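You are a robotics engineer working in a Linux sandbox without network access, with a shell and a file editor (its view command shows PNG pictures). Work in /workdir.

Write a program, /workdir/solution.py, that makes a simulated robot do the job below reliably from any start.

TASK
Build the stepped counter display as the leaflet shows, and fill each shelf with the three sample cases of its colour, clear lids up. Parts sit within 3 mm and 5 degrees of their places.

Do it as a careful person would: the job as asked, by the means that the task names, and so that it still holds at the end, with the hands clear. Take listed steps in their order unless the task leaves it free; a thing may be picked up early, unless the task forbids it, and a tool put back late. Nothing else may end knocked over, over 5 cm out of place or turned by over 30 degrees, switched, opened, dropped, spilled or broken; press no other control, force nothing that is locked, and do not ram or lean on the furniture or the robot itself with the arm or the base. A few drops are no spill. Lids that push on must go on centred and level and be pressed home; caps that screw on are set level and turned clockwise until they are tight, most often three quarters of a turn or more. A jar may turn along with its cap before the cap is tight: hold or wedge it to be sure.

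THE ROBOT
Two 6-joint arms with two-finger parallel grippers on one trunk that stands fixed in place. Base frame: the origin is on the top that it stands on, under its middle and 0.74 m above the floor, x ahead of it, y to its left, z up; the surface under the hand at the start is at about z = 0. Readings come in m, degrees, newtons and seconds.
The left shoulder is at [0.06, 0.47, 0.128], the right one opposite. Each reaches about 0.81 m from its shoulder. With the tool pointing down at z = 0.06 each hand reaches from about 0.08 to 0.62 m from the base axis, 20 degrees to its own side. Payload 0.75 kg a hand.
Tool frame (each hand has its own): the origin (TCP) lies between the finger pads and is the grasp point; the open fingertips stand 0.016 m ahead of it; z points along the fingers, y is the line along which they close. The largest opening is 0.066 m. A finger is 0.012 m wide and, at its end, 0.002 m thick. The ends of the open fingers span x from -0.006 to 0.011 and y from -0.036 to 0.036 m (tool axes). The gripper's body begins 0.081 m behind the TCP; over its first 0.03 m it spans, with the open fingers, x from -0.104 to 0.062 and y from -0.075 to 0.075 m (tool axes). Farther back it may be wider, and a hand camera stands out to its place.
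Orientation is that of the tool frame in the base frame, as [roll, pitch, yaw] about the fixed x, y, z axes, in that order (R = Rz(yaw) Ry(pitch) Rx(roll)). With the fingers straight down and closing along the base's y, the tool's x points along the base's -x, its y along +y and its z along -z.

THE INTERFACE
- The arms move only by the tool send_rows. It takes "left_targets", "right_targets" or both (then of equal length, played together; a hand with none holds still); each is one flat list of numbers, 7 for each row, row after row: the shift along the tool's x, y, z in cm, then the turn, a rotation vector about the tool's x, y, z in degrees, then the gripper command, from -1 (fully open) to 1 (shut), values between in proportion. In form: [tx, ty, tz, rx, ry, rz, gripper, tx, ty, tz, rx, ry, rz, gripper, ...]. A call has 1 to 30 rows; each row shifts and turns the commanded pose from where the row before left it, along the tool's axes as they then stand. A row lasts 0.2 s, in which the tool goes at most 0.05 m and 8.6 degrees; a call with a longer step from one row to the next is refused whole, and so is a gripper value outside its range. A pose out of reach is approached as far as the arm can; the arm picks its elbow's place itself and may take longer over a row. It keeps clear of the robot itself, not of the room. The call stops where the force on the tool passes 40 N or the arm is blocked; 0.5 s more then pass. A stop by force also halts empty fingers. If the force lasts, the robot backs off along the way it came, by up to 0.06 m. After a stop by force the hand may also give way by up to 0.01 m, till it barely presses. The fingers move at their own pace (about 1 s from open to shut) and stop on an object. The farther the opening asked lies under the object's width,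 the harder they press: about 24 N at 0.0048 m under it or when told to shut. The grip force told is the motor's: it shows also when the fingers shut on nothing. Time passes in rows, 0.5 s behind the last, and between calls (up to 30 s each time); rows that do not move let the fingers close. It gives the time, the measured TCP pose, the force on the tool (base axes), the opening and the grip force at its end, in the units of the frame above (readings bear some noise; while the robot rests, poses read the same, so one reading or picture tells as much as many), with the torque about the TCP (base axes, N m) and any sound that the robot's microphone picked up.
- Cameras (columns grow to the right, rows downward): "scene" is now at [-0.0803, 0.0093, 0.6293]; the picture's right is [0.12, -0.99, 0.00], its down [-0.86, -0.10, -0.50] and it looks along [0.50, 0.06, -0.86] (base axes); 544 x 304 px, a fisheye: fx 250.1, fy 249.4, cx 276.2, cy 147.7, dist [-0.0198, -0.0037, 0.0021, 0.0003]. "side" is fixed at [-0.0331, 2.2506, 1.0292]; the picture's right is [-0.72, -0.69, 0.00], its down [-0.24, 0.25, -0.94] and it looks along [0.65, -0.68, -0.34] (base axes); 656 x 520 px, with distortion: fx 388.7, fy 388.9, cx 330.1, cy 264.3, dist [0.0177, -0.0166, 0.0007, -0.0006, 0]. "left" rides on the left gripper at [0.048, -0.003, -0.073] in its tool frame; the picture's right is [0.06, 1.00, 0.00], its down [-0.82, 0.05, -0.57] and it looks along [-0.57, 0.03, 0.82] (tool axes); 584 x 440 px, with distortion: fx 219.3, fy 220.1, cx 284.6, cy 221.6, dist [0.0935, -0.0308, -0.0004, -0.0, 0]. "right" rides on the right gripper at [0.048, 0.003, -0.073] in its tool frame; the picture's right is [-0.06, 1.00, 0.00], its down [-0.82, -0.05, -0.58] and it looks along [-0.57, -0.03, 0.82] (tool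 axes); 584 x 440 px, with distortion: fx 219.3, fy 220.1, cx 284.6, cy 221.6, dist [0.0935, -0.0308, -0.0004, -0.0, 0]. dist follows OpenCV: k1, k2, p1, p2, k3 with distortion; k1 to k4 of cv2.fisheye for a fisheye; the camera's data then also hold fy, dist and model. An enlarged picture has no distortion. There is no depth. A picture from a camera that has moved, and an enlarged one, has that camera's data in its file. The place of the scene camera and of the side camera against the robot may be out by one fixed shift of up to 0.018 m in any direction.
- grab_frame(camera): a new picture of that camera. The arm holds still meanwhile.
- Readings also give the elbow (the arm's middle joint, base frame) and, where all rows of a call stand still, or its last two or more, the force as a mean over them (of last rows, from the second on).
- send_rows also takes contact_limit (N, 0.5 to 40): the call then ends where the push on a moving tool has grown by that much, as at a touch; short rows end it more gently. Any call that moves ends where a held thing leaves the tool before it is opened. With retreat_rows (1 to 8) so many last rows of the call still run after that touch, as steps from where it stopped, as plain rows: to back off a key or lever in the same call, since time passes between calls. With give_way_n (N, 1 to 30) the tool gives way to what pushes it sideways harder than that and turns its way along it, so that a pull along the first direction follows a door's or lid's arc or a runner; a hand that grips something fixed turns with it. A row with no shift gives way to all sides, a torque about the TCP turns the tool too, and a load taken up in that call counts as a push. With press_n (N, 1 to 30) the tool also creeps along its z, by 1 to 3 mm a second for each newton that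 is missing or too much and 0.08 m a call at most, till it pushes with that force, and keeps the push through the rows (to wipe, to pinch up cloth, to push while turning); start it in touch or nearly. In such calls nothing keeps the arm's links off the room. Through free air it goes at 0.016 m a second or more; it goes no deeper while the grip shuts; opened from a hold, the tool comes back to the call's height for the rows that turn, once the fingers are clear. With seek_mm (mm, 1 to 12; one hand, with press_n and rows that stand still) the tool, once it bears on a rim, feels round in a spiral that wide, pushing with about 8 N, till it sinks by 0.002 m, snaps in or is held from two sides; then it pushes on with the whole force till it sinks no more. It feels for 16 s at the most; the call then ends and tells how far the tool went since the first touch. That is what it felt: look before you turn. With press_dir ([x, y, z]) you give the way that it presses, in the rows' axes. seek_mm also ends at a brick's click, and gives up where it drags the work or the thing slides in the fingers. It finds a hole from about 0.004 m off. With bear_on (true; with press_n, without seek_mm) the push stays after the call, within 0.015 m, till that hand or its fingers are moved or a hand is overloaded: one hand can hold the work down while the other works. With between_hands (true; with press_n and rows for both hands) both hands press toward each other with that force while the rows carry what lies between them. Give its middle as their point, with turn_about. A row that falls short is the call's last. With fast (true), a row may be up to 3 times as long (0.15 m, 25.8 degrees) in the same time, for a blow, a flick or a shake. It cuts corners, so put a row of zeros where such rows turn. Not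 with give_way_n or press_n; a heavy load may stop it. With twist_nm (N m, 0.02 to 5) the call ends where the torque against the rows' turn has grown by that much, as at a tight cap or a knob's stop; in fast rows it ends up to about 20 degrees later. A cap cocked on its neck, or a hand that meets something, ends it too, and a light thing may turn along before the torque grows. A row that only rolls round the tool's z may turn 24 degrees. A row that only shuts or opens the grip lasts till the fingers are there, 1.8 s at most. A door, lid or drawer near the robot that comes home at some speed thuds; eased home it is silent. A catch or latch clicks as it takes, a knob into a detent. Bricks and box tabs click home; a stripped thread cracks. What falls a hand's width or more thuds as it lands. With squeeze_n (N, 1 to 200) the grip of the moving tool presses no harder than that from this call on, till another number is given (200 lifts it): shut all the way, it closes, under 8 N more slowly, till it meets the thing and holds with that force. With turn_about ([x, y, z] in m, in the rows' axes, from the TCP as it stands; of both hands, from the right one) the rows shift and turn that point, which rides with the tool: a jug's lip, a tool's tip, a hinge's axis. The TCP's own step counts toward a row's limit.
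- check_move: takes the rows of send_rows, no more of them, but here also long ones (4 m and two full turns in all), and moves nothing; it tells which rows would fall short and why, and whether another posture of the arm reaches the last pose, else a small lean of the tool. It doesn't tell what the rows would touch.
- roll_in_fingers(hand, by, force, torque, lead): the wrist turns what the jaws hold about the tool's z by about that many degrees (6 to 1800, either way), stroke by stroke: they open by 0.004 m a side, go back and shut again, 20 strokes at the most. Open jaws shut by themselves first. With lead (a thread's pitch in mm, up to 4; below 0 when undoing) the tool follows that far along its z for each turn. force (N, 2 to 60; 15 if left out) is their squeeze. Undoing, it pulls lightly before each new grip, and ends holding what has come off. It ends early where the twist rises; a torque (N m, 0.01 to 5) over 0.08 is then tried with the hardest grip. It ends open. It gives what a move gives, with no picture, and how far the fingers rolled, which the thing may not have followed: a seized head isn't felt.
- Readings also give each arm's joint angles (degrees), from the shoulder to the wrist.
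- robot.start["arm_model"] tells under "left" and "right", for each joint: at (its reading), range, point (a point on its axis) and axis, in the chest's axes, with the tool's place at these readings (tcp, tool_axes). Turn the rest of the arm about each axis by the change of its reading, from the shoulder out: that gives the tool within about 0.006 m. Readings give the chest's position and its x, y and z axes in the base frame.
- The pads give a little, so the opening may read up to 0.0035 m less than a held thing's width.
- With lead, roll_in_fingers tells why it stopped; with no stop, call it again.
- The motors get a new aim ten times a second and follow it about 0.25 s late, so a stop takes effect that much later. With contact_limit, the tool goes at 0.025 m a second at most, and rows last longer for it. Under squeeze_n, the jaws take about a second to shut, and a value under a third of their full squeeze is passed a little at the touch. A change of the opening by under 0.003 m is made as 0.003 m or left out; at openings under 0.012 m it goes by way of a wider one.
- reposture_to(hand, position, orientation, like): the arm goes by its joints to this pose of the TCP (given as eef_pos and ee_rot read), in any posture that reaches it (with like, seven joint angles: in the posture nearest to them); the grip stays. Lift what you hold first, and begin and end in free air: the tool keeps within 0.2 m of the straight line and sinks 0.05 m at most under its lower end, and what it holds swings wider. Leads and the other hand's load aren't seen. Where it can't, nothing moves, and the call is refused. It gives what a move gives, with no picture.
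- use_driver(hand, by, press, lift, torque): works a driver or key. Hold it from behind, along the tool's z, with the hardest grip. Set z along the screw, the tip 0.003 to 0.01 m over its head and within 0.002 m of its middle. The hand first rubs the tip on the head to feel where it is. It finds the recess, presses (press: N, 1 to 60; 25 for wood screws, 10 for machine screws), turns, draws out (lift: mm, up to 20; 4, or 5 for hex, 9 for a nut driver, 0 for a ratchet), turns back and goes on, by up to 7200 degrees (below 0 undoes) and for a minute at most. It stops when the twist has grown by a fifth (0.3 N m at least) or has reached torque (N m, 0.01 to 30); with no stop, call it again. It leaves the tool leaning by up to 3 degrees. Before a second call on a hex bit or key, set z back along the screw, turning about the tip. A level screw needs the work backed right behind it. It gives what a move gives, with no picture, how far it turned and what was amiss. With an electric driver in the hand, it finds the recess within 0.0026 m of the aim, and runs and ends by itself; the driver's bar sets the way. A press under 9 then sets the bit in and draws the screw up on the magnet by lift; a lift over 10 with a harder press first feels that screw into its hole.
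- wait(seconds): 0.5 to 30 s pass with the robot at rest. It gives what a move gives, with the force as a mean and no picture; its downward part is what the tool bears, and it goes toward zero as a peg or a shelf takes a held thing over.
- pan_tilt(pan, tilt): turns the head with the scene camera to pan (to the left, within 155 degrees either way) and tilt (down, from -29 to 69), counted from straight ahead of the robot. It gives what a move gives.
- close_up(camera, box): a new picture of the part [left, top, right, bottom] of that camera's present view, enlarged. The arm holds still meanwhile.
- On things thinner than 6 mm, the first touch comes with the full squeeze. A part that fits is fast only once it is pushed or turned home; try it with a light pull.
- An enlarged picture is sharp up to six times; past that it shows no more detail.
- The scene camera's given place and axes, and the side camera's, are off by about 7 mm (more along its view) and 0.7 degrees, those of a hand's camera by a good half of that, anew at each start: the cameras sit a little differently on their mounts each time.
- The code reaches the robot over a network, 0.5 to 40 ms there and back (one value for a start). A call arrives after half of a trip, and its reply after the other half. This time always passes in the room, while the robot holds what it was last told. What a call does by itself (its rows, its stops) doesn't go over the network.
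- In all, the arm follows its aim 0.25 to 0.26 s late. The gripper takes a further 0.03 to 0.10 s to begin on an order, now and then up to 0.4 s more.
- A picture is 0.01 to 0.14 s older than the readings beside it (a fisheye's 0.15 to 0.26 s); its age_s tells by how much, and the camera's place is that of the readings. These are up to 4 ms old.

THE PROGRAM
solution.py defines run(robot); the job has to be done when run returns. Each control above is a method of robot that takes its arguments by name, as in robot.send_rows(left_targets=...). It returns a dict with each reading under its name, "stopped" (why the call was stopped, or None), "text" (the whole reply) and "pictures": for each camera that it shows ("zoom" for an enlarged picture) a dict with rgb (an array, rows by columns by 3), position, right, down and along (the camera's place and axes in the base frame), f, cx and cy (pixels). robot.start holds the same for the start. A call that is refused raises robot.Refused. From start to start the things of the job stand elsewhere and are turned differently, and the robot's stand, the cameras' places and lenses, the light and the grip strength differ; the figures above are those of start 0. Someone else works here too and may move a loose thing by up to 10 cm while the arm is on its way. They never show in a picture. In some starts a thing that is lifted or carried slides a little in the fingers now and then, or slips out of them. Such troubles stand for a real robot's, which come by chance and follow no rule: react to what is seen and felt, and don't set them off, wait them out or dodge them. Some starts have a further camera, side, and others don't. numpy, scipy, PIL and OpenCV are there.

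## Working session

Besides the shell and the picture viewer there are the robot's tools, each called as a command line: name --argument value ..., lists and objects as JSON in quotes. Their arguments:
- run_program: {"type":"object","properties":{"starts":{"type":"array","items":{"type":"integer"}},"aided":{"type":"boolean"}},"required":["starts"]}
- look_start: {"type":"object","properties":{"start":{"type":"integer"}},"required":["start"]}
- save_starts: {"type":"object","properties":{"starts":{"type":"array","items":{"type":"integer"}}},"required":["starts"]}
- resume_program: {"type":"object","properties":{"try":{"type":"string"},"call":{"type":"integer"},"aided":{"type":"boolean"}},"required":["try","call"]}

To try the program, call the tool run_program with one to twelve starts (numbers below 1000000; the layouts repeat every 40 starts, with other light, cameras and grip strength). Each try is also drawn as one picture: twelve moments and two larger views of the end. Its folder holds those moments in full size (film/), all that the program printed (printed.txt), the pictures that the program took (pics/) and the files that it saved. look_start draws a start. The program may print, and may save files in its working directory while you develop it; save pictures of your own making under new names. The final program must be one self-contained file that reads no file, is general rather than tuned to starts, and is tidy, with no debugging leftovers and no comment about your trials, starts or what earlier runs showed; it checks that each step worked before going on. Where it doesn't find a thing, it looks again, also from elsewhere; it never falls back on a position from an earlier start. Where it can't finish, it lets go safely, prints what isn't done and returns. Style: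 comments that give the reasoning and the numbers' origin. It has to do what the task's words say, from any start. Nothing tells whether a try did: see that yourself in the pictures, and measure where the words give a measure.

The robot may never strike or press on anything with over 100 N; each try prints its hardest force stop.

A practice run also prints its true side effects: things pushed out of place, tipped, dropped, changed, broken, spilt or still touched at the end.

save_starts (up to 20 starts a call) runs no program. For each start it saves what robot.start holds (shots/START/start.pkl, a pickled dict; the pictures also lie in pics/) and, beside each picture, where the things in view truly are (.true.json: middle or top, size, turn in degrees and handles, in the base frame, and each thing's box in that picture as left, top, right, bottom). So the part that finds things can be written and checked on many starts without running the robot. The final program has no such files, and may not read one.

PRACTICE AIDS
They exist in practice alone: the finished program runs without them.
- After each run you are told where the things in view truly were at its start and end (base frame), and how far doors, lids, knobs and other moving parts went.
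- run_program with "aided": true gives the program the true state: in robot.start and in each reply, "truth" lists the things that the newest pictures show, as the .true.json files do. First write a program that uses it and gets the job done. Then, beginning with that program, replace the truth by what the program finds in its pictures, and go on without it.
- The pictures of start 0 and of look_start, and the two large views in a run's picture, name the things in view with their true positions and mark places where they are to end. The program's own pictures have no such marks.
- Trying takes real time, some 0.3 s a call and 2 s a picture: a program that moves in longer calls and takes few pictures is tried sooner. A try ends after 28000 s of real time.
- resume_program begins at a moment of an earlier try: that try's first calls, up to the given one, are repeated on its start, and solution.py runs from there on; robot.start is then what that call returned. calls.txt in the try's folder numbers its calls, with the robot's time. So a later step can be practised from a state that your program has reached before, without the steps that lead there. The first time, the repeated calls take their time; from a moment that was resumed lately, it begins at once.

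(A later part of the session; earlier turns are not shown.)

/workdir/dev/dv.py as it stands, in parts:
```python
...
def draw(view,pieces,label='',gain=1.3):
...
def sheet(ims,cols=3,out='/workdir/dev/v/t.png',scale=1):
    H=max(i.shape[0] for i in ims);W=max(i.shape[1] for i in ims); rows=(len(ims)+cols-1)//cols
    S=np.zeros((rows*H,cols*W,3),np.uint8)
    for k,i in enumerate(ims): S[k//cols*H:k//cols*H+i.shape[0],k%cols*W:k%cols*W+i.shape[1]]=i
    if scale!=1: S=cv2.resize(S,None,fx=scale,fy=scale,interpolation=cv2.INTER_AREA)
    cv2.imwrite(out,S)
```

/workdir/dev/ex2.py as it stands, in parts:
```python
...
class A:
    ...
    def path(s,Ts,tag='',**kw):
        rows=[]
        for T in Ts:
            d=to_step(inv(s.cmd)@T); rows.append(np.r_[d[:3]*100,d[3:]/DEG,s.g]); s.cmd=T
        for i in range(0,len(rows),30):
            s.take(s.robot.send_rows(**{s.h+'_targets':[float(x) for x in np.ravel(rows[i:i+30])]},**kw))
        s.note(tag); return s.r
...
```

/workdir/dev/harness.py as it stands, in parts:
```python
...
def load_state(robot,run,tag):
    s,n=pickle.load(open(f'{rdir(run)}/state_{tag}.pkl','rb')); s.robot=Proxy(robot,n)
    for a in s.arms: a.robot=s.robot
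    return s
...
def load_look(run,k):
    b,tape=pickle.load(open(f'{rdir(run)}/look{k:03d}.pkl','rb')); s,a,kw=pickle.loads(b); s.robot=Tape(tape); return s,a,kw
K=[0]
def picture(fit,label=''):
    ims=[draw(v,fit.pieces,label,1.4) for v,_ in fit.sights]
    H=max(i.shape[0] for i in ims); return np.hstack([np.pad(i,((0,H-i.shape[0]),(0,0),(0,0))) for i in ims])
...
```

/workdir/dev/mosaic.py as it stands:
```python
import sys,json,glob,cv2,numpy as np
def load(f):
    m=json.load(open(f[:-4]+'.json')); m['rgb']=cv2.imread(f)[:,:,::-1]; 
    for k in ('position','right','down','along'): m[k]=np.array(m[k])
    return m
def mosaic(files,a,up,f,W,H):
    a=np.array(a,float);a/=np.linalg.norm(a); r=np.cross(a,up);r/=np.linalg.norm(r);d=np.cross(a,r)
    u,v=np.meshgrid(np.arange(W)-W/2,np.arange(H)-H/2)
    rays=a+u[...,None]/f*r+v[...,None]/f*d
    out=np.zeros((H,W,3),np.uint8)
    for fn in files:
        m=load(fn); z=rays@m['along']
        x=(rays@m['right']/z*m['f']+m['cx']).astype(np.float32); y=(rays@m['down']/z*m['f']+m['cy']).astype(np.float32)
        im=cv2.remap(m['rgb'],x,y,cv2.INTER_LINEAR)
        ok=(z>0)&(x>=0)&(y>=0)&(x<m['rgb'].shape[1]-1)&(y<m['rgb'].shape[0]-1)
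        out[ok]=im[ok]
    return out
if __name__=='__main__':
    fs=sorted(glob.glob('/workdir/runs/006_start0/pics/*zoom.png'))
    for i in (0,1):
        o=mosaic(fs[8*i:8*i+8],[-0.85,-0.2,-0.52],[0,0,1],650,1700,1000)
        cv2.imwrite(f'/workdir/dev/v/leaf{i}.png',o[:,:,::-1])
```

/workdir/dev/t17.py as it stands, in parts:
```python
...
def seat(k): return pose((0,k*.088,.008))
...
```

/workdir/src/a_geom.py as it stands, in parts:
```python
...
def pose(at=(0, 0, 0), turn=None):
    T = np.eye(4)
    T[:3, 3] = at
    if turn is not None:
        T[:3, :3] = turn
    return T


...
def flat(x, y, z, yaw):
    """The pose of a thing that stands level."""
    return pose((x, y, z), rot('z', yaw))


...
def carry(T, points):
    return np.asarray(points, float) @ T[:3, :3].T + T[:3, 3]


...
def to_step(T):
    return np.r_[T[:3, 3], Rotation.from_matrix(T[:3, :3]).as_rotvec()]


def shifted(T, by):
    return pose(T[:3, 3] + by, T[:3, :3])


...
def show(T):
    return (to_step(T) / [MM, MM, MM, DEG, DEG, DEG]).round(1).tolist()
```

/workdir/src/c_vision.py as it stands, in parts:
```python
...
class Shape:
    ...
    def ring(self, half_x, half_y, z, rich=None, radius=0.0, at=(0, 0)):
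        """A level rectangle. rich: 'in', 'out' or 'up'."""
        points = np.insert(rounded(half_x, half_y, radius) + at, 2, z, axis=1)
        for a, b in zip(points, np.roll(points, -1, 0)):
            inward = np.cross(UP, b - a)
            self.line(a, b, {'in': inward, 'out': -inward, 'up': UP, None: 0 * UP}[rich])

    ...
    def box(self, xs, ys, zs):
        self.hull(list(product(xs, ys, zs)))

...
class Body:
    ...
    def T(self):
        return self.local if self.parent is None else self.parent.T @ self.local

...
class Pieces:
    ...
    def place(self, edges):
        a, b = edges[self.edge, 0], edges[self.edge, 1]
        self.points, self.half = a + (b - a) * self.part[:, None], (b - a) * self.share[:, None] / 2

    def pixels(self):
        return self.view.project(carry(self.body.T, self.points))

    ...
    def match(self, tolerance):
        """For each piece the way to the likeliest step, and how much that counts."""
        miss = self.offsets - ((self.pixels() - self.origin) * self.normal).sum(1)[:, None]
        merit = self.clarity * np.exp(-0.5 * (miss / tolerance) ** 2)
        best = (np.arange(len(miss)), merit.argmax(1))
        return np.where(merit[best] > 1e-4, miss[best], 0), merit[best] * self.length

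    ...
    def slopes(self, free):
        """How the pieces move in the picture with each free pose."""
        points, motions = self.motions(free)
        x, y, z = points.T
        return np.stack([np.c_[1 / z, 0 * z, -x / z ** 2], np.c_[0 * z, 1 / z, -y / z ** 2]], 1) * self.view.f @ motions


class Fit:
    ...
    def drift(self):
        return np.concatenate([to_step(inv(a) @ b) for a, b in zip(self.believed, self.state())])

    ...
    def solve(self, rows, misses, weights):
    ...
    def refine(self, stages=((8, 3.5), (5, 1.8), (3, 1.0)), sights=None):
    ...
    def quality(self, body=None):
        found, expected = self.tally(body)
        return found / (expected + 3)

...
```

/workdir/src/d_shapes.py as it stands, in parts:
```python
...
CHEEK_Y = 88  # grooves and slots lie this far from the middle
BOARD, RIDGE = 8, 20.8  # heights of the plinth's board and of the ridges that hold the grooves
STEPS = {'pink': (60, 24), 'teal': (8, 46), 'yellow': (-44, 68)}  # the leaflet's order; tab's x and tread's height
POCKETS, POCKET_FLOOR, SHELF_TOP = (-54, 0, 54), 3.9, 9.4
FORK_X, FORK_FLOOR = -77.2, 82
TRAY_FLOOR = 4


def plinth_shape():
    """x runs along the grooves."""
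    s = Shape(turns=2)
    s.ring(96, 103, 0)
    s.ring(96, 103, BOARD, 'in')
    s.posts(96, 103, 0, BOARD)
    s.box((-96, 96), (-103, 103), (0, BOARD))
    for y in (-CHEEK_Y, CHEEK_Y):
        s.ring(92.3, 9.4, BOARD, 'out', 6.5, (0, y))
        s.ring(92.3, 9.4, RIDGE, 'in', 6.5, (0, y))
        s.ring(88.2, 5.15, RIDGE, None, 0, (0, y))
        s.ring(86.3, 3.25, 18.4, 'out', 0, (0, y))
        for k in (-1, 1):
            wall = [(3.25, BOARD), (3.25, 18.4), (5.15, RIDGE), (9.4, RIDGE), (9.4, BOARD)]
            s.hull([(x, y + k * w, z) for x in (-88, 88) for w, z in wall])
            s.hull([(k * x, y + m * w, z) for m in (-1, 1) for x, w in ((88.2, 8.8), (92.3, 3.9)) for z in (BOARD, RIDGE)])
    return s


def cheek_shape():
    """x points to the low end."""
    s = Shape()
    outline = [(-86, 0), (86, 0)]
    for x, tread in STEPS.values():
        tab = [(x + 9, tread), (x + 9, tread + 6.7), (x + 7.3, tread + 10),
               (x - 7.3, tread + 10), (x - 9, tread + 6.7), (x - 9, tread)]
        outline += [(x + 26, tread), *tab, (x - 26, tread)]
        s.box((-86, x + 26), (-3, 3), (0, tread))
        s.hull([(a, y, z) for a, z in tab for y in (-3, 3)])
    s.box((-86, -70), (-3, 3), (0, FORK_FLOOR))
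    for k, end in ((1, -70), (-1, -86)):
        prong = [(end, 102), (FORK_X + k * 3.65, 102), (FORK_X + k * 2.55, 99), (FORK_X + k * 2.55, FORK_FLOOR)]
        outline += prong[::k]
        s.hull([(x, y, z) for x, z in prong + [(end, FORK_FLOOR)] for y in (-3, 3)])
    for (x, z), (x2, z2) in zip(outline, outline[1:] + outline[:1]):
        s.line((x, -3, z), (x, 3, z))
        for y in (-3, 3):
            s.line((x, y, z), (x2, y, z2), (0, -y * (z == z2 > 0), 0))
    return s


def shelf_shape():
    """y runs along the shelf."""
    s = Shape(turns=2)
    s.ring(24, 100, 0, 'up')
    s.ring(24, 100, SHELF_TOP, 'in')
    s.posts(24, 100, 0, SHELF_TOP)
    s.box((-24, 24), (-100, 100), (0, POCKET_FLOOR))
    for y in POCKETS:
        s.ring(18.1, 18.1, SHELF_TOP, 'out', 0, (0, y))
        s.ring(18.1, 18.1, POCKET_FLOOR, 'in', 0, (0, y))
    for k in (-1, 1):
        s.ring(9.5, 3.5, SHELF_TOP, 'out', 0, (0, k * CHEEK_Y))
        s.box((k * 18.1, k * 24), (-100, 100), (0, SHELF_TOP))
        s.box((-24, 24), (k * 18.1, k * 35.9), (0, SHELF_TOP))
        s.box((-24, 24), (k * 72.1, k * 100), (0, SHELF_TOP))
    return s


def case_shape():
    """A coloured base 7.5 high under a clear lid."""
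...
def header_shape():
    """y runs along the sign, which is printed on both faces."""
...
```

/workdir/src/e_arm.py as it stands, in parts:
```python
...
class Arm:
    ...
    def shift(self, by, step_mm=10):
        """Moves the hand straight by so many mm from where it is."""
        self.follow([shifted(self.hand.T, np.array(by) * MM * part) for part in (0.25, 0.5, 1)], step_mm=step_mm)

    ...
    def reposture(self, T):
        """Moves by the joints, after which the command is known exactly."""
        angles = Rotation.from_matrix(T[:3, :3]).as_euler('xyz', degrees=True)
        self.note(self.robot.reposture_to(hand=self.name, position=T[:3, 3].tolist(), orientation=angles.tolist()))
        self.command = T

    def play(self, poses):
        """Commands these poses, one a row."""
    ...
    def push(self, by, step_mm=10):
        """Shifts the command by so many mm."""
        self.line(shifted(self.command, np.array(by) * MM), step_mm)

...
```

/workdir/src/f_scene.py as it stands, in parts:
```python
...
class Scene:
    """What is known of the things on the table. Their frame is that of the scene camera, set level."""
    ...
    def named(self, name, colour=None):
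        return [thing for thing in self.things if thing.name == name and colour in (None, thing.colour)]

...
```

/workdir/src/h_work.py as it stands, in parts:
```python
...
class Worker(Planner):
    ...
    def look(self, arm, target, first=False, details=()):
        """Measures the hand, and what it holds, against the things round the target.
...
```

View /workdir/dev/v/t.png

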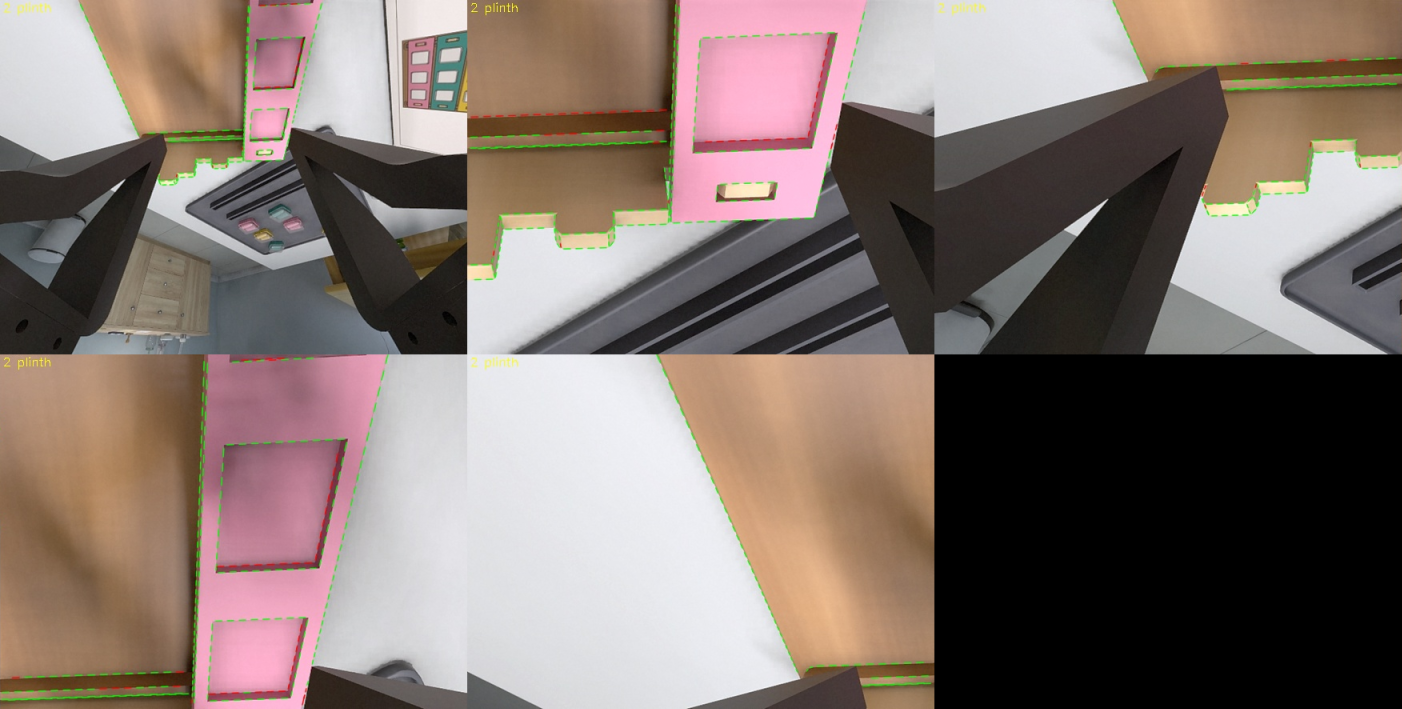

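```bash
cd /workdir/dev && cat > cal.py <<'E'
# self-calibration of shape coordinates: python3 cal.py RUN:k,k,k ...
from harness import *
import h_work, f_scene
from h_work import *
h_work.log=lambda *a:None
fits=[]
for arg in sys.argv[1:]:
    run,ks=arg.split(':')
    for k in eval(ks if ',' in ks or 'range' in ks else ks+','):
        s,a,kw=load_look(run,k); fresh=Scene.__new__(Scene)
        new={'plinth':plinth_shape(),'cheek':cheek_shape(),'shelf':shelf_shape(),'case':case_shape(),'header':header_shape()} if not fits else new
        for t in s.things:
            if t.name in new: t.shape=new[t.name]
            if t.seat is not None and t.name=='cheek': t.seat[2,3]=globals().get('GROOVE_FLOOR',8)*MM
            if t.seat is not None and t.name=='shelf': t.seat[2,3]=(globals().get('GROOVE_FLOOR',8)+STEPS[t.colour][1])*MM
        fits.append(s.look(*a,**kw))
P={}
for name,sh in new.items():
    for ax in range(3):
        sym=ax<2 and not(name=='cheek' and ax==0)
        v=sh.edges[...,ax]/MM; key=np.round(np.abs(v) if sym else v,2)
        for u in np.unique(key):
            if u or not sym:
                B=np.zeros_like(sh.edges); B[...,ax]=(key==u)*(np.sign(v) if sym else 1)*MM; P[(name,'xyz'[ax],float(u))]=B
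keys=list(P); p=np.zeros(len(keys)); base={n:sh.edges.copy() for n,sh in new.items()}
sig=np.array([0.05 if k in[('plinth','z',0),('shelf','z',0),('case','z',0),('header','z',0),('cheek','y',3),('plinth','x',96),('plinth','y',103),('shelf','y',100)] else 0.7 for k in keys])
for it,(w,tol) in enumerate([(8,3.5),(7,3),(6,2.5),(5,2),(4,1.5),(4,1.2)]):
    N=np.diag(sig**-2.); g=-p/sig**2
    for F in fits:
        F.refine(((w,tol),)); n=len(F.weight); A=np.zeros((n+len(p),)*2); b=np.zeros(n+len(p)); A[:n,:n]=np.diag(F.weight); b[:n]=-F.weight*F.drift()
        for pc in F.pieces:
            J=np.einsum('ni,nij->nj',pc.normal,pc.slopes(F.free)); px=pc.pixels(); C=np.zeros((len(px),len(p))); E=pc.body.shape.edges
            for j,k in enumerate(keys):
                if k[0]==pc.body.name: pc.place(E+P[k]*1e-2); C[:,j]=((pc.pixels()-px)*pc.normal).sum(1)/1e-2
            pc.place(E); J=np.c_[J,C]; m,wt=pc.match(tol); wt=wt/tol**2; A+=(J.T*wt)@J; b+=(J.T*wt)@m
        K=A[n:,:n]@np.linalg.inv(A[:n,:n]); N+=A[n:,n:]-K@A[:n,n:]; g+=b[n:]-K@b[:n]
    p=p+np.linalg.solve(N,g)
    for n,sh in new.items(): sh.edges=base[n]+sum(P[k]*x for k,x in zip(keys,p) if k[0]==n)
    print(it,np.mean([F.quality() for F in fits]).round(3))
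sd=np.sqrt(np.diag(np.linalg.inv(N)))
for n in new:
    for ax in 'xyz':
        o=['%g→%.2f'%(k[2],k[2]+x)+('' if e<0.1 else '(%.1f)'%e) for k,x,e in zip(keys,p,sd) if k[:2]==(n,ax) and e<0.25]
        if o: print(n,ax,' '.join(o))
pickle.dump(None,open('/dev/null','wb'))
for i,F in enumerate(fits): cv2.imwrite(f'v/cal{i}.jpg',picture(F))
E
time python3 cal.py "30:range(1,10)" 27:1,2,3,7,8,12 28:3,4,5,6
```

```text
Traceback (most recent call last):
  File "/workdir/dev/cal.py", line 14, in <module>
    if t.seat is not None and t.name=='cheek': t.seat[2,3]=globals().get('GROOVE_FLOOR',8)*MM
       ^^^^^^
AttributeError: 'Body' object has no attribute 'seat'

real	0m6.124s
user	0m6.561s
sys	0m0.519s
```

```bash
cd /workdir/dev && python3 - <<'E'
t=open('cal.py').read()
t=t.replace("            if t.name in new: t.shape=new[t.name]\n","            if t.name in new: t.shape=new[t.name]\n            if not hasattr(t,'seat'): t.seat=pose((0,np.sign(t.local[1,3])*.088,.008)) if t.name=='cheek' else None\n")
open('cal.py','w').write(t)
E
time python3 cal.py "30:range(1,10)" 27:1,2,3,7,8,12 28:3,4,5,6
```

```text
0 0.741
1 0.835
2 0.807
3 0.845
4 0.819
5 0.825
plinth x 86.3→86.51(0.2) 88.2→88.43(0.2) 92.3→92.74(0.1) 96→96.00
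plinth y 78.6→78.71 97.4→97.40(0.1) 103→103.00
plinth z 0→-0.01 8→7.50(0.1) 20.8→19.89(0.1)
cheek x -86→-85.81(0.2) -80.85→-80.86(0.2) -79.75→-79.30(0.2) -74.65→-74.35(0.2) -73.55→-73.22(0.2) -70→-70.21(0.2) -53→-52.91(0.2) -51.3→-51.21(0.2) -36.7→-37.19(0.2) -35→-35.19(0.2) -18→-18.19(0.1) -1→-0.37(0.1) 0.7→0.88(0.2) 17→16.96(0.1) 34→34.02(0.1) 52.7→53.10(0.1) 67.3→67.38(0.1) 86→86.15(0.1)
cheek y 3→2.92
cheek z 34→34.05(0.1) 46→45.69(0.1) 52.7→52.81(0.2) 56→55.65(0.1) 68→67.87(0.1) 74.7→74.74(0.2) 78→78.00(0.1) 102→101.96(0.2)
shelf x 9.5→9.51 18.1→18.20 24→23.97
shelf y 18.1→18.18 35.9→35.93 72.1→72.28 84.5→84.67 91.5→91.77 100→100.00
shelf z 0→0.02 3.9→4.03 9.4→9.87
case x 16.4→15.67(0.1) 17.2→16.65(0.1) 17.5→18.00(0.1)
case y 16.4→16.13(0.1) 17.2→17.17(0.1) 17.5→17.91(0.1)
case z 0→0.00
header z 0→0.00
real	0m17.781s
user	0m26.143s
sys	0m0.611s
```

```bash
cd /workdir && python3 - <<'E'
p='/workdir/src/d_shapes.py'; t=open(p).read()
t=t.replace("BOARD, RIDGE = 8, 20.8 ","BOARD, RIDGE = 9, 21 ")
t=t.replace("(-54, 0, 54), 3.9, 9.4","(-54, 0, 54), 4, 9.9")
t=t.replace("s.ring(96, 103, BOARD, 'in')","s.ring(96, 103, BOARD - 0.4, 'in')")
t=t.replace("s.box((-96, 96), (-103, 103), (0, BOARD))\n    for y","s.box((-96, 96), (-103, 103), (0, BOARD - 0.4))\n    for y")
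t=t.replace("92.3","92.7").replace("18.1","18.2").replace("35.9","35.8").replace("72.1","72.2").replace("88.2","88.4").replace("86.3","86.4")
open(p,'w').write(t)
E
cd dev; sed -i "s/globals().get('GROOVE_FLOOR',8)/BOARD/g" cal.py; python3 cal.py "30:range(1,10)" 27:1,2,3,7,8,12 28:3,4,5,6; python3 -c "
from dv import *
a=cv2.imread('v/cal5.jpg');b=cv2.imread('v/cal7.jpg'); sheet([a[:,584:1168],a[:,1752:2336],b[:,1168:1752],b[:,2336:]],2)"
```

```text
0 0.767
1 0.826
2 0.797
3 0.832
4 0.808
5 0.799
plinth x 86.4→87.24(0.1) 88.4→88.29 92.7→92.78(0.1) 96→96.00
plinth y 78.6→78.80 82.85→83.38 84.75→83.63 91.25→91.25(0.2) 97.4→97.54(0.1) 103→103.02
plinth z 0→0.02 8.6→7.82(0.2) 9→8.67(0.1) 18.4→20.04(0.2) 21→20.52(0.1)
cheek x -86→-85.73(0.2) -80.85→-80.82(0.2) -79.75→-79.27(0.2) -74.65→-74.40(0.2) -70→-70.28(0.2) -53→-52.71(0.2) -35→-35.15(0.2) -18→-18.15(0.1) -1→-0.33(0.1) 0.7→0.99(0.2) 17→17.05(0.1) 34→34.11(0.1) 52.7→53.00(0.2) 67.3→67.31(0.1) 86→86.39(0.1)
cheek y 3→2.91
cheek z 34→33.79(0.2) 46→45.49(0.1) 52.7→52.67(0.2) 56→55.44(0.1) 68→67.48(0.1) 74.7→74.80(0.2) 78→77.48(0.2) 102→101.56(0.2)
shelf x 9.5→9.50 18.2→18.19 24→23.96
shelf y 18.2→18.17 35.8→35.92 72.2→72.26 84.5→84.64 91.5→91.74 100→99.98
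shelf z 0→0.00 4→3.98 9.9→9.82
case x 16.4→15.72(0.1) 17.2→16.67(0.1) 17.5→17.98(0.1)
case y 16.4→16.13(0.1) 17.2→17.17(0.1) 17.5→17.88(0.1)
case z 0→0.00
header z 0→0.00
```

View /workdir/dev/v/t.png

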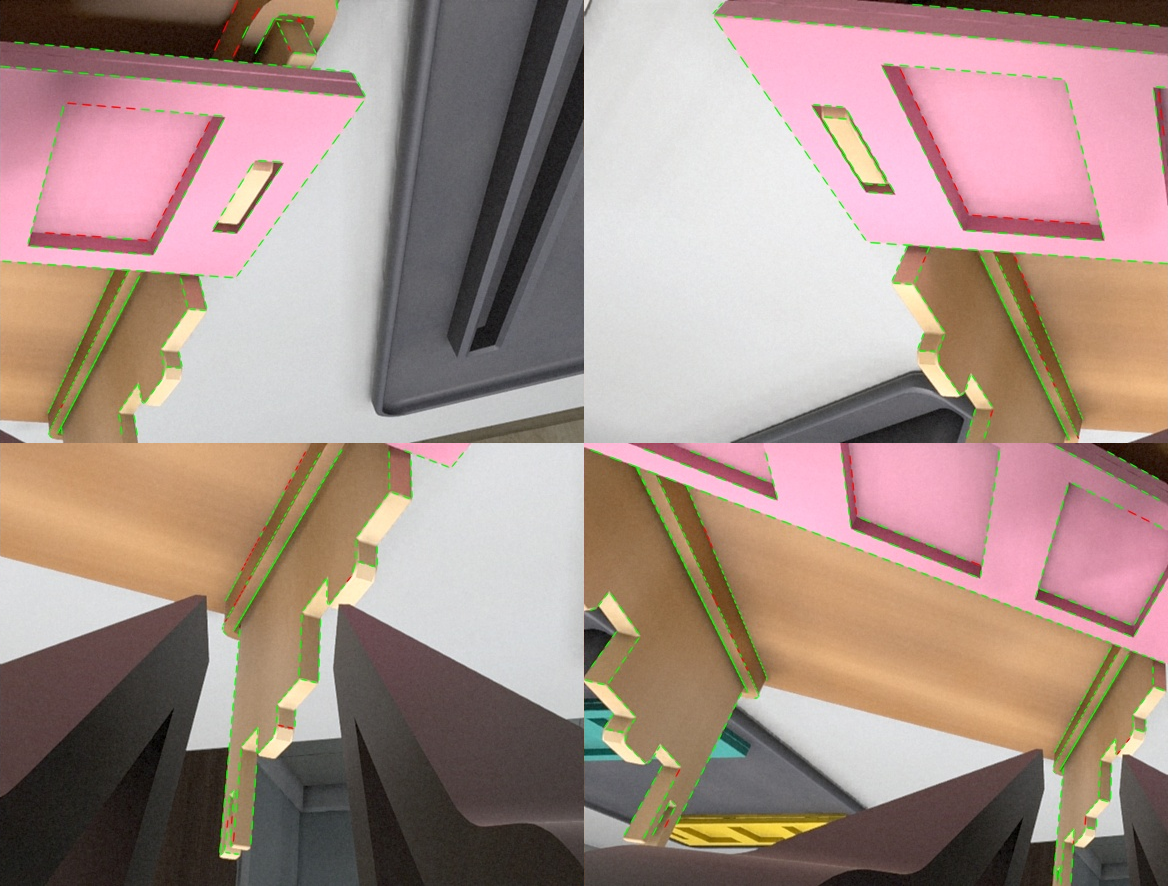

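```bash
cd /workdir && python3 - <<'E'
p='/workdir/src/d_shapes.py'; t=open(p).read()
t=t.replace("s.ring(96, 103, BOARD - 0.4, 'in')","s.ring(96, 103, BOARD - 2 * WORN, 'in')").replace("(0, BOARD - 0.4))","(0, BOARD - 2 * WORN))")
t=t.replace("TRAY_FLOOR = 4\n","TRAY_FLOOR = 4\nWORN = 0.35  # the wooden parts' edges are rounded, so they show this much lower\n")
t=t.replace("s.ring(92.7, 9.4, RIDGE, 'in'","s.ring(92.7, 9.3, RIDGE - WORN, 'in'").replace("s.ring(88.4, 5.15, RIDGE,","s.ring(88.4, 4.9, RIDGE - WORN,")
t=t.replace("wall = [(3.25, BOARD), (3.25, 18.4), (5.15, RIDGE), (9.4, RIDGE), (9.4, BOARD)]","wall = [(3.25, BOARD), (3.25, 18.4), (4.9, RIDGE - WORN), (9.3, RIDGE - WORN), (9.3, BOARD)]")
t=t.replace("for z in (BOARD, RIDGE)])","for z in (BOARD, RIDGE - WORN)])")
t=t.replace("""    for x, tread in STEPS.values():
        tab = [(x + 9, tread), (x + 9, tread + 6.7), (x + 7.3, tread + 10),
               (x - 7.3, tread + 10), (x - 9, tread + 6.7), (x - 9, tread)]""","""    for x, tread in STEPS.values():
        tread -= WORN
        tab = [(x + 8.8, tread), (x + 8.8, tread + 7), (x + 7.1, tread + 10),
               (x - 7.1, tread + 10), (x - 8.8, tread + 7), (x - 8.8, tread)]""")
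t=t.replace("prong = [(end, 102), (FORK_X + k * 3.65, 102),","prong = [(end, 102 - WORN), (FORK_X + k * 3.65, 102 - WORN),").replace("-77.2, 82","-77, 82")
t=t.replace("""        s.ring(18.2, 18.2, POCKET_FLOOR, 'in', 0, (0, y))""","""        s.ring(18.2, 18.2, POCKET_FLOOR, None, 0, (0, y))""")
t=t.replace("s.ring(9.5, 3.5, SHELF_TOP, 'out', 0, (0, k * CHEEK_Y))","s.ring(9.5, 3.55, SHELF_TOP, 'out', 0, (0, k * (CHEEK_Y + 0.1)))")
open(p,'w').write(t)
E
cd dev; cat >> harness.py <<'E'
def renew(s):
    import d_shapes as D
    new={n:getattr(D,n+'_shape')() for n in('plinth','cheek','shelf','case','header')}; s.shapes.update(new)
    for t in s.things:
        if t.name in new: t.shape=new[t.name]
        if not hasattr(t,'seat'): t.seat=pose((0,np.sign(t.local[1,3])*.088,.008)) if t.name=='cheek' else None
        if t.seat is not None and t.name=='cheek': t.seat[2,3]=D.BOARD*MM
        if t.seat is not None and t.name=='shelf': t.seat[2,3]=(D.BOARD+D.STEPS[t.colour][1])*MM
    return s
E
sed -i 's/s.robot=Tape(tape); return s,a,kw/s.robot=Tape(tape); return renew(s),a,kw/; s/s.robot=Proxy(robot,n)$/s.robot=Proxy(robot,n); renew(s)/' harness.py
cat > t20.py <<'E'
from harness import *
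import h_work
from h_work import *
h_work.log=lambda *a:None
for run,ks in ((28,(7,8,9)),(29,range(1,15))):
    for k in ks:
        s,a,kw=load_look(run,k); F=s.look(*a,**kw); arm=a[0]; P=a[1]; seat=P.T@pose((.06,0,.033))@flat(0,0,0,180)
        i=F.free.index(arm.hand); sd=np.sqrt(np.diag(F.covariance))[6*i:6*i+6]/[MM,MM,MM,DEG,DEG,DEG]
        print(run,k,'q%.2f'%F.quality(P),show(inv(seat)@arm.held.T),show(arm.bias),sd.round(1))
E
python3 t20.py
```

```text
28 7 q0.63 [-5.9, -7.5, 35.3, -0.8, -0.1, 0.9] [3.9, 11.2, -2.2, 0.7, 0.6, 0.2] [1.2 1.1 0.5 0.2 0.2 0.5]
28 8 q0.57 [1.9, -1.4, 18.8, 0.5, -0.1, -0.1] [3.8, 10.3, -2.4, 0.8, 0.5, -0.1] [1.  0.9 0.4 0.2 0.2 0.4]
28 9 q0.64 [0.3, -0.4, 0.6, -0.0, 0.7, 0.2] [3.7, 10.2, -0.9, 0.7, 1.1, 0.1] [1.  1.  0.6 0.3 0.3 0.4]
29 1 q0.36 [0.5, -0.9, 20.2, 0.9, 0.4, 0.5] [3.2, 9.1, -3.0, 1.2, 0.1, 0.3] [1.  1.  0.7 0.2 0.3 0.4]
29 2 q0.55 [-0.2, 0.3, 1.3, -0.3, 0.1, -0.3] [4.1, 10.0, -0.4, 0.6, 1.4, 0.2] [1.  1.  0.7 0.3 0.3 0.4]
29 3 q0.47 [0.0, 3.0, 23.1, -1.2, 0.5, -0.3] [5.1, 10.7, -0.2, -0.1, 2.2, 0.1] [1.1 1.1 0.9 0.3 0.4 0.4]
29 4 q0.41 [-1.0, 1.0, 1.4, -0.7, 0.1, -0.6] [4.4, 11.3, -0.1, 0.2, 1.6, -0.1] [1.  1.  0.7 0.3 0.3 0.4]
29 5 q0.51 [-1.5, 2.8, 24.1, -1.2, 0.5, -0.5] [4.3, 11.5, 1.7, 0.1, 2.2, 0.0] [1.1 1.1 0.9 0.3 0.4 0.4]
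29 6 q0.51 [-0.0, 0.3, 2.3, -1.4, 1.0, -0.1] [5.0, 12.5, 1.6, -0.1, 2.2, -0.2] [1.  1.  0.7 0.3 0.3 0.4]
29 7 q0.63 [0.5, -0.9, 21.1, 1.3, -0.0, 0.3] [4.1, 10.9, -3.3, 1.1, -0.2, 0.1] [1.  1.1 0.8 0.3 0.3 0.4]
29 8 q0.64 [-0.0, 2.5, 0.6, -0.5, 0.2, 0.0] [5.2, 11.7, -0.8, 0.3, 1.4, -0.0] [1.  1.  0.8 0.3 0.3 0.4]
29 9 q0.57 [0.6, 2.5, 23.1, -0.3, 0.4, 0.2] [5.4, 11.3, -1.1, 0.5, 1.3, 0.1] [1.1 1.1 1.  0.4 0.4 0.4]
29 10 q0.76 [0.0, -0.8, 1.0, -0.5, 0.4, -0.1] [5.5, 11.2, 0.0, 0.4, 1.5, 0.0] [1.  1.  0.7 0.3 0.3 0.4]
29 11 q0.80 [-0.2, 0.2, 22.5, -0.2, 0.1, -0.3] [4.9, 11.7, -0.7, 0.5, 1.1, -0.0] [1.1 1.1 1.1 0.4 0.4 0.4]
29 12 q0.77 [1.3, 7.6, 8.8, -0.1, 0.1, 0.1] [6.1, 11.6, -1.8, 0.3, 0.9, 0.1] [1.5 1.1 1.  0.4 0.5 0.4]
29 13 q0.71 [1.8, 10.1, 23.4, 0.0, 0.0, -0.0] [6.5, 12.0, -2.9, 0.3, 0.7, 0.1] [1.6 1.4 1.4 0.4 0.5 0.6]
29 14 q0.67 [-1.5, -4.7, 9.4, 0.2, 0.5, 0.1] [4.8, 11.0, -1.5, 0.6, 0.6, -0.0] [0.9 1.  0.6 0.2 0.2 0.4]
```

```bash
cd /workdir/dev; python3 - <<'E'
from harness import *
import h_work; h_work.log=print
ims=[]
for k in (1,3):
    s,a,kw=load_look(29,k); F=s.look(*a,**kw); v=F.sights[0][0]
    im=draw(v,F.pieces,'',1.4); raw=draw(v,[],'',1.4)
    for r in (slice(0,70),slice(250,370)): ims.append(cv2.resize(np.hstack([im[r,:390] if r.start==0 else im[r,60:340],raw[r,60:170] if r.start==0 else raw[r,80:300]]),None,fx=3,fy=3,interpolation=cv2.INTER_CUBIC))
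cv2.imwrite('v/t.png',np.vstack(ims))
E
```

```text
look right plinth q0.36 all0.74 [[23, 23, 22, 22, 22, 22], [96]] held0.84 bias [3.2, 9.1, -3.0, 1.2, 0.1, 0.3] [0.0, -0.1, 0.5, 0.2, 0.5, 0.3]
look right plinth q0.47 all0.74 [[17, 17, 22], [94]] held0.83 bias [5.1, 10.7, -0.2, -0.1, 2.2, 0.1] [-0.2, -0.0, 0.8, 0.2, 1.9, 0.2]
```

View /workdir/dev/v/t.png

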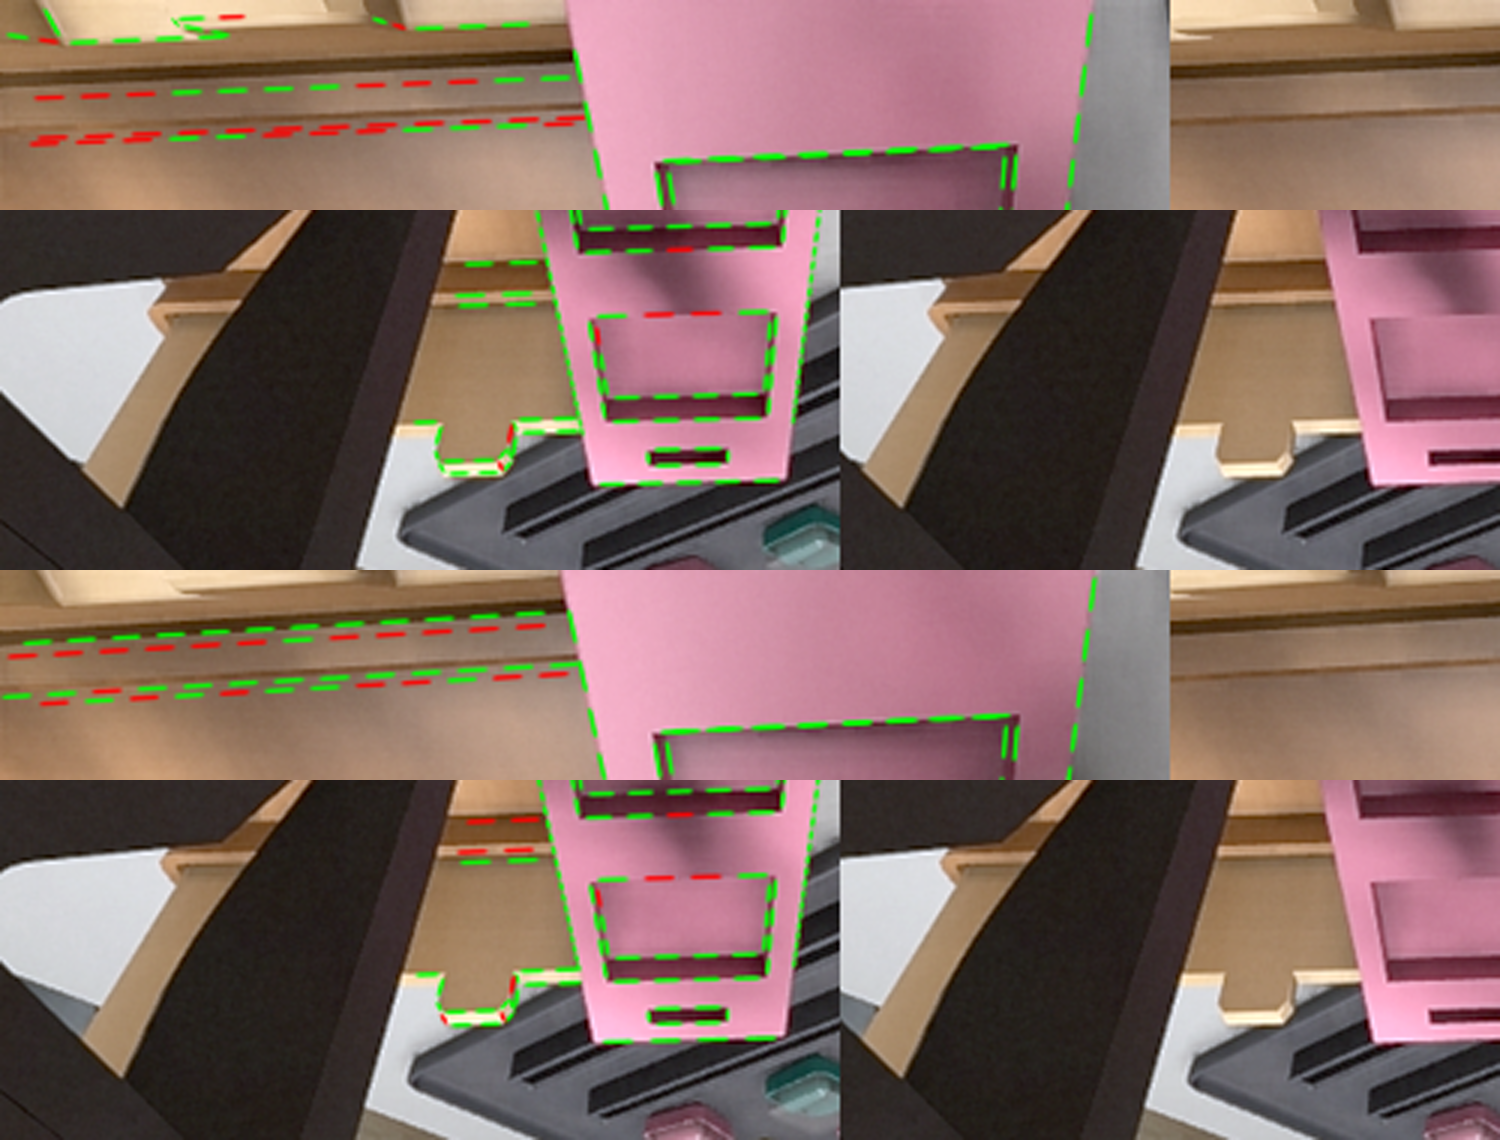

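```bash
cd /workdir && cat > solution.py <<'E'
import sys; sys.path.insert(0,'/workdir/dev')
from harness import *
from h_work import *
@guarded
def run(robot):
    s=load_state(robot,28,'pinkdown'); P=s.named('plinth')[0]; arm=s.right; b=arm.held
    arm.shift((0,0,70),8)
    for mode in ('rows','repost','jig.3','jig1','rest'):
        arm.push((0,0,-25)); T0=arm.hand.T; o=[]; t0=s.robot.last['time']
        for k in range(12):
            T=shifted(arm.command,-UP*0.0015)
            if mode=='rows': arm.play([T])
            elif mode=='rest': arm.play([T]*8)
            elif mode=='repost': arm.reposture(T)
            else: a=float(mode[3:]); arm.play([T@pose(turn=rot('z',x)) for x in (a,-a,a,0)])
            d=carry(pose(turn=P.T[:3,:3].T),(arm.hand.T[:3,3]-T0[:3,3])/MM); o.append([*d,to_step(inv(T0)@arm.hand.T)[4]/DEG])
        o=np.array(o); log(mode,'t',round(s.robot.last['time']-t0,1)); log(o.T.round(1))
        arm.push((0,0,18+25+25)); arm.push((0,0,-25))
E
```

```text
(no output)
```

resume_program --try "runs/028_start1" --call 225

```text
start 1: the program ran to its end; ended at 366 s after 76 calls; force stops 0; side effects: show shelf pink is still touched; picture: runs/031_start1/film.png
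truly, at the start (base frame, m): display plinth middle [0.498, -0.008, 0.011], turned 84.0 degrees; stepped cheek middle [0.48, 0.187, 0.055], turned 90.0 degrees; stepped cheek middle [0.48, 0.235, 0.055], turned 90.0 degrees; display shelf middle [0.508, -0.296, 0.009], turned 80.0 degrees; sample case middle [0.48, 0.345, 0.013], turned 83.0 degrees; sample case middle [0.555, 0.285, 0.013], turned 83.0 degrees; sample case middle [0.384, 0.284, 0.013], turned -45.0 degrees; display shelf middle [0.435, -0.283, 0.009], turned 80.0 degrees; sample case middle [0.563, 0.419, 0.013], turned -130.0 degrees; sample case middle [0.31, 0.346, 0.009], turned 131.0 degrees; sample case middle [0.48, 0.285, 0.013], turned 98.0 degrees; display shelf middle [0.581, -0.31, 0.009], turned 80.0 degrees; sample case middle [0.405, 0.345, 0.013], turned 98.0 degrees; sample case middle [0.423, 0.418, 0.013], turned -31.0 degrees; sample case middle [0.555, 0.345, 0.013], turned 88.0 degrees; header sign middle [0.374, -0.272, 0.042], turned 80.0 degrees
truly, at the end (base frame, m): display plinth middle [0.408, 0.005, 0.011], turned -128.0 degrees; stepped cheek middle [0.462, 0.074, 0.06], turned -128.0 degrees; stepped cheek middle [0.356, -0.062, 0.06], turned -128.0 degrees; display shelf middle [0.361, 0.042, 0.087], turned -128.0 degrees; sample case middle [0.48, 0.345, 0.013], turned 83.0 degrees; sample case middle [0.555, 0.285, 0.013], turned 83.0 degrees; sample case middle [0.384, 0.284, 0.013], turned -45.0 degrees; display shelf middle [0.435, -0.283, 0.009], turned 80.0 degrees; sample case middle [0.563, 0.419, 0.013], turned -130.0 degrees; sample case middle [0.31, 0.346, 0.009], turned 131.0 degrees; sample case middle [0.48, 0.285, 0.013], turned 98.0 degrees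; display shelf middle [0.581, -0.31, 0.009], turned 80.0 degrees; sample case middle [0.405, 0.345, 0.013], turned 98.0 degrees; sample case middle [0.423, 0.418, 0.013], turned -31.0 degrees; sample case middle [0.555, 0.345, 0.013], turned 88.0 degrees; header sign middle [0.374, -0.272, 0.042], turned 80.0 degrees
```

```bash
cd /workdir && cat runs/031*/log.txt
```

```text
rows t 9.0
[[ -0.1  -0.1  -0.    0.1  -0.    0.    0.1   0.   -0.2  -0.1  -0.   -0.2]
 [  0.1   0.6   0.5  -0.3  -0.1  -0.2  -0.1  -0.2  -0.    0.   -0.3  -0.1]
 [ -1.3  -3.7  -3.4  -3.4  -5.2  -6.   -9.6  -9.5 -11.9 -12.6 -12.5 -15.4]
 [  0.    0.1   0.   -0.2  -0.2  -0.2  -0.1  -0.1  -0.2  -0.2  -0.3  -0.3]]
repost t 8.7
[[-0.2 -0.2  0.1  0.1  0.1  0.2  0.3  0.3  0.2  0.3  0.2  0.3]
 [ 0.1 -0.  -0.6 -0.8 -1.4 -0.5 -0.9 -1.   0.2  0.1 -0.2 -0.5]
 [ 7.2  7.7  8.1  7.9  6.3  2.5  2.5  2.  -2.4 -2.2 -4.9 -5.4]
 [-0.1 -0.1 -0.3 -0.4 -0.5 -0.3 -0.4 -0.5 -0.2 -0.2 -0.3 -0.4]]
jig.3 t 15.8
[[  0.3   0.3   0.3   0.   -0.1   0.4   0.4   0.4   0.3   0.    0.2   0.3]
 [ -0.   -0.2  -0.5   0.3   0.1  -0.1  -0.4  -0.7  -1.   -0.4  -0.9  -0. ]
 [ -0.9  -0.6  -1.2  -4.3  -6.   -6.5  -6.8  -6.7  -6.9 -10.6 -10.6 -14.1]
 [ -0.1  -0.2  -0.3  -0.1  -0.2  -0.3  -0.4  -0.6  -0.6  -0.5  -0.6  -0.4]]
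jig1 t 15.7
[[ -0.8  -0.2  -0.4  -0.4  -0.1   0.    0.   -0.2  -0.1  -0.2  -0.1  -0.3]
 [  1.4  -0.1   1.1   1.2   0.4   0.9   0.1  -0.1   0.2   0.2   0.7   0.7]
 [ -2.4  -2.4  -5.2  -8.1  -4.9  -6.5  -8.6 -10.2 -12.  -14.2 -12.4 -13.7]
 [  0.1  -0.4   0.   -0.2  -0.3  -0.2  -0.5  -0.6  -0.5  -0.6  -0.4  -0.5]]
rest t 25.3
[[ -0.3  -0.    0.   -0.1   0.   -0.   -0.    0.1   0.1  -0.    0.    0.2]
 [ -0.6  -0.3  -0.5  -0.3  -0.4  -0.3  -0.6   0.6   0.3   0.2   0.1  -0.4]
 [ -0.9  -2.7  -2.4  -4.2  -4.7  -6.9  -6.7 -11.4 -11.  -13.3 -12.9 -12.3]
 [ -0.2  -0.2  -0.3  -0.3  -0.4  -0.4  -0.5  -0.3  -0.4  -0.5  -0.5  -0.7]]
```

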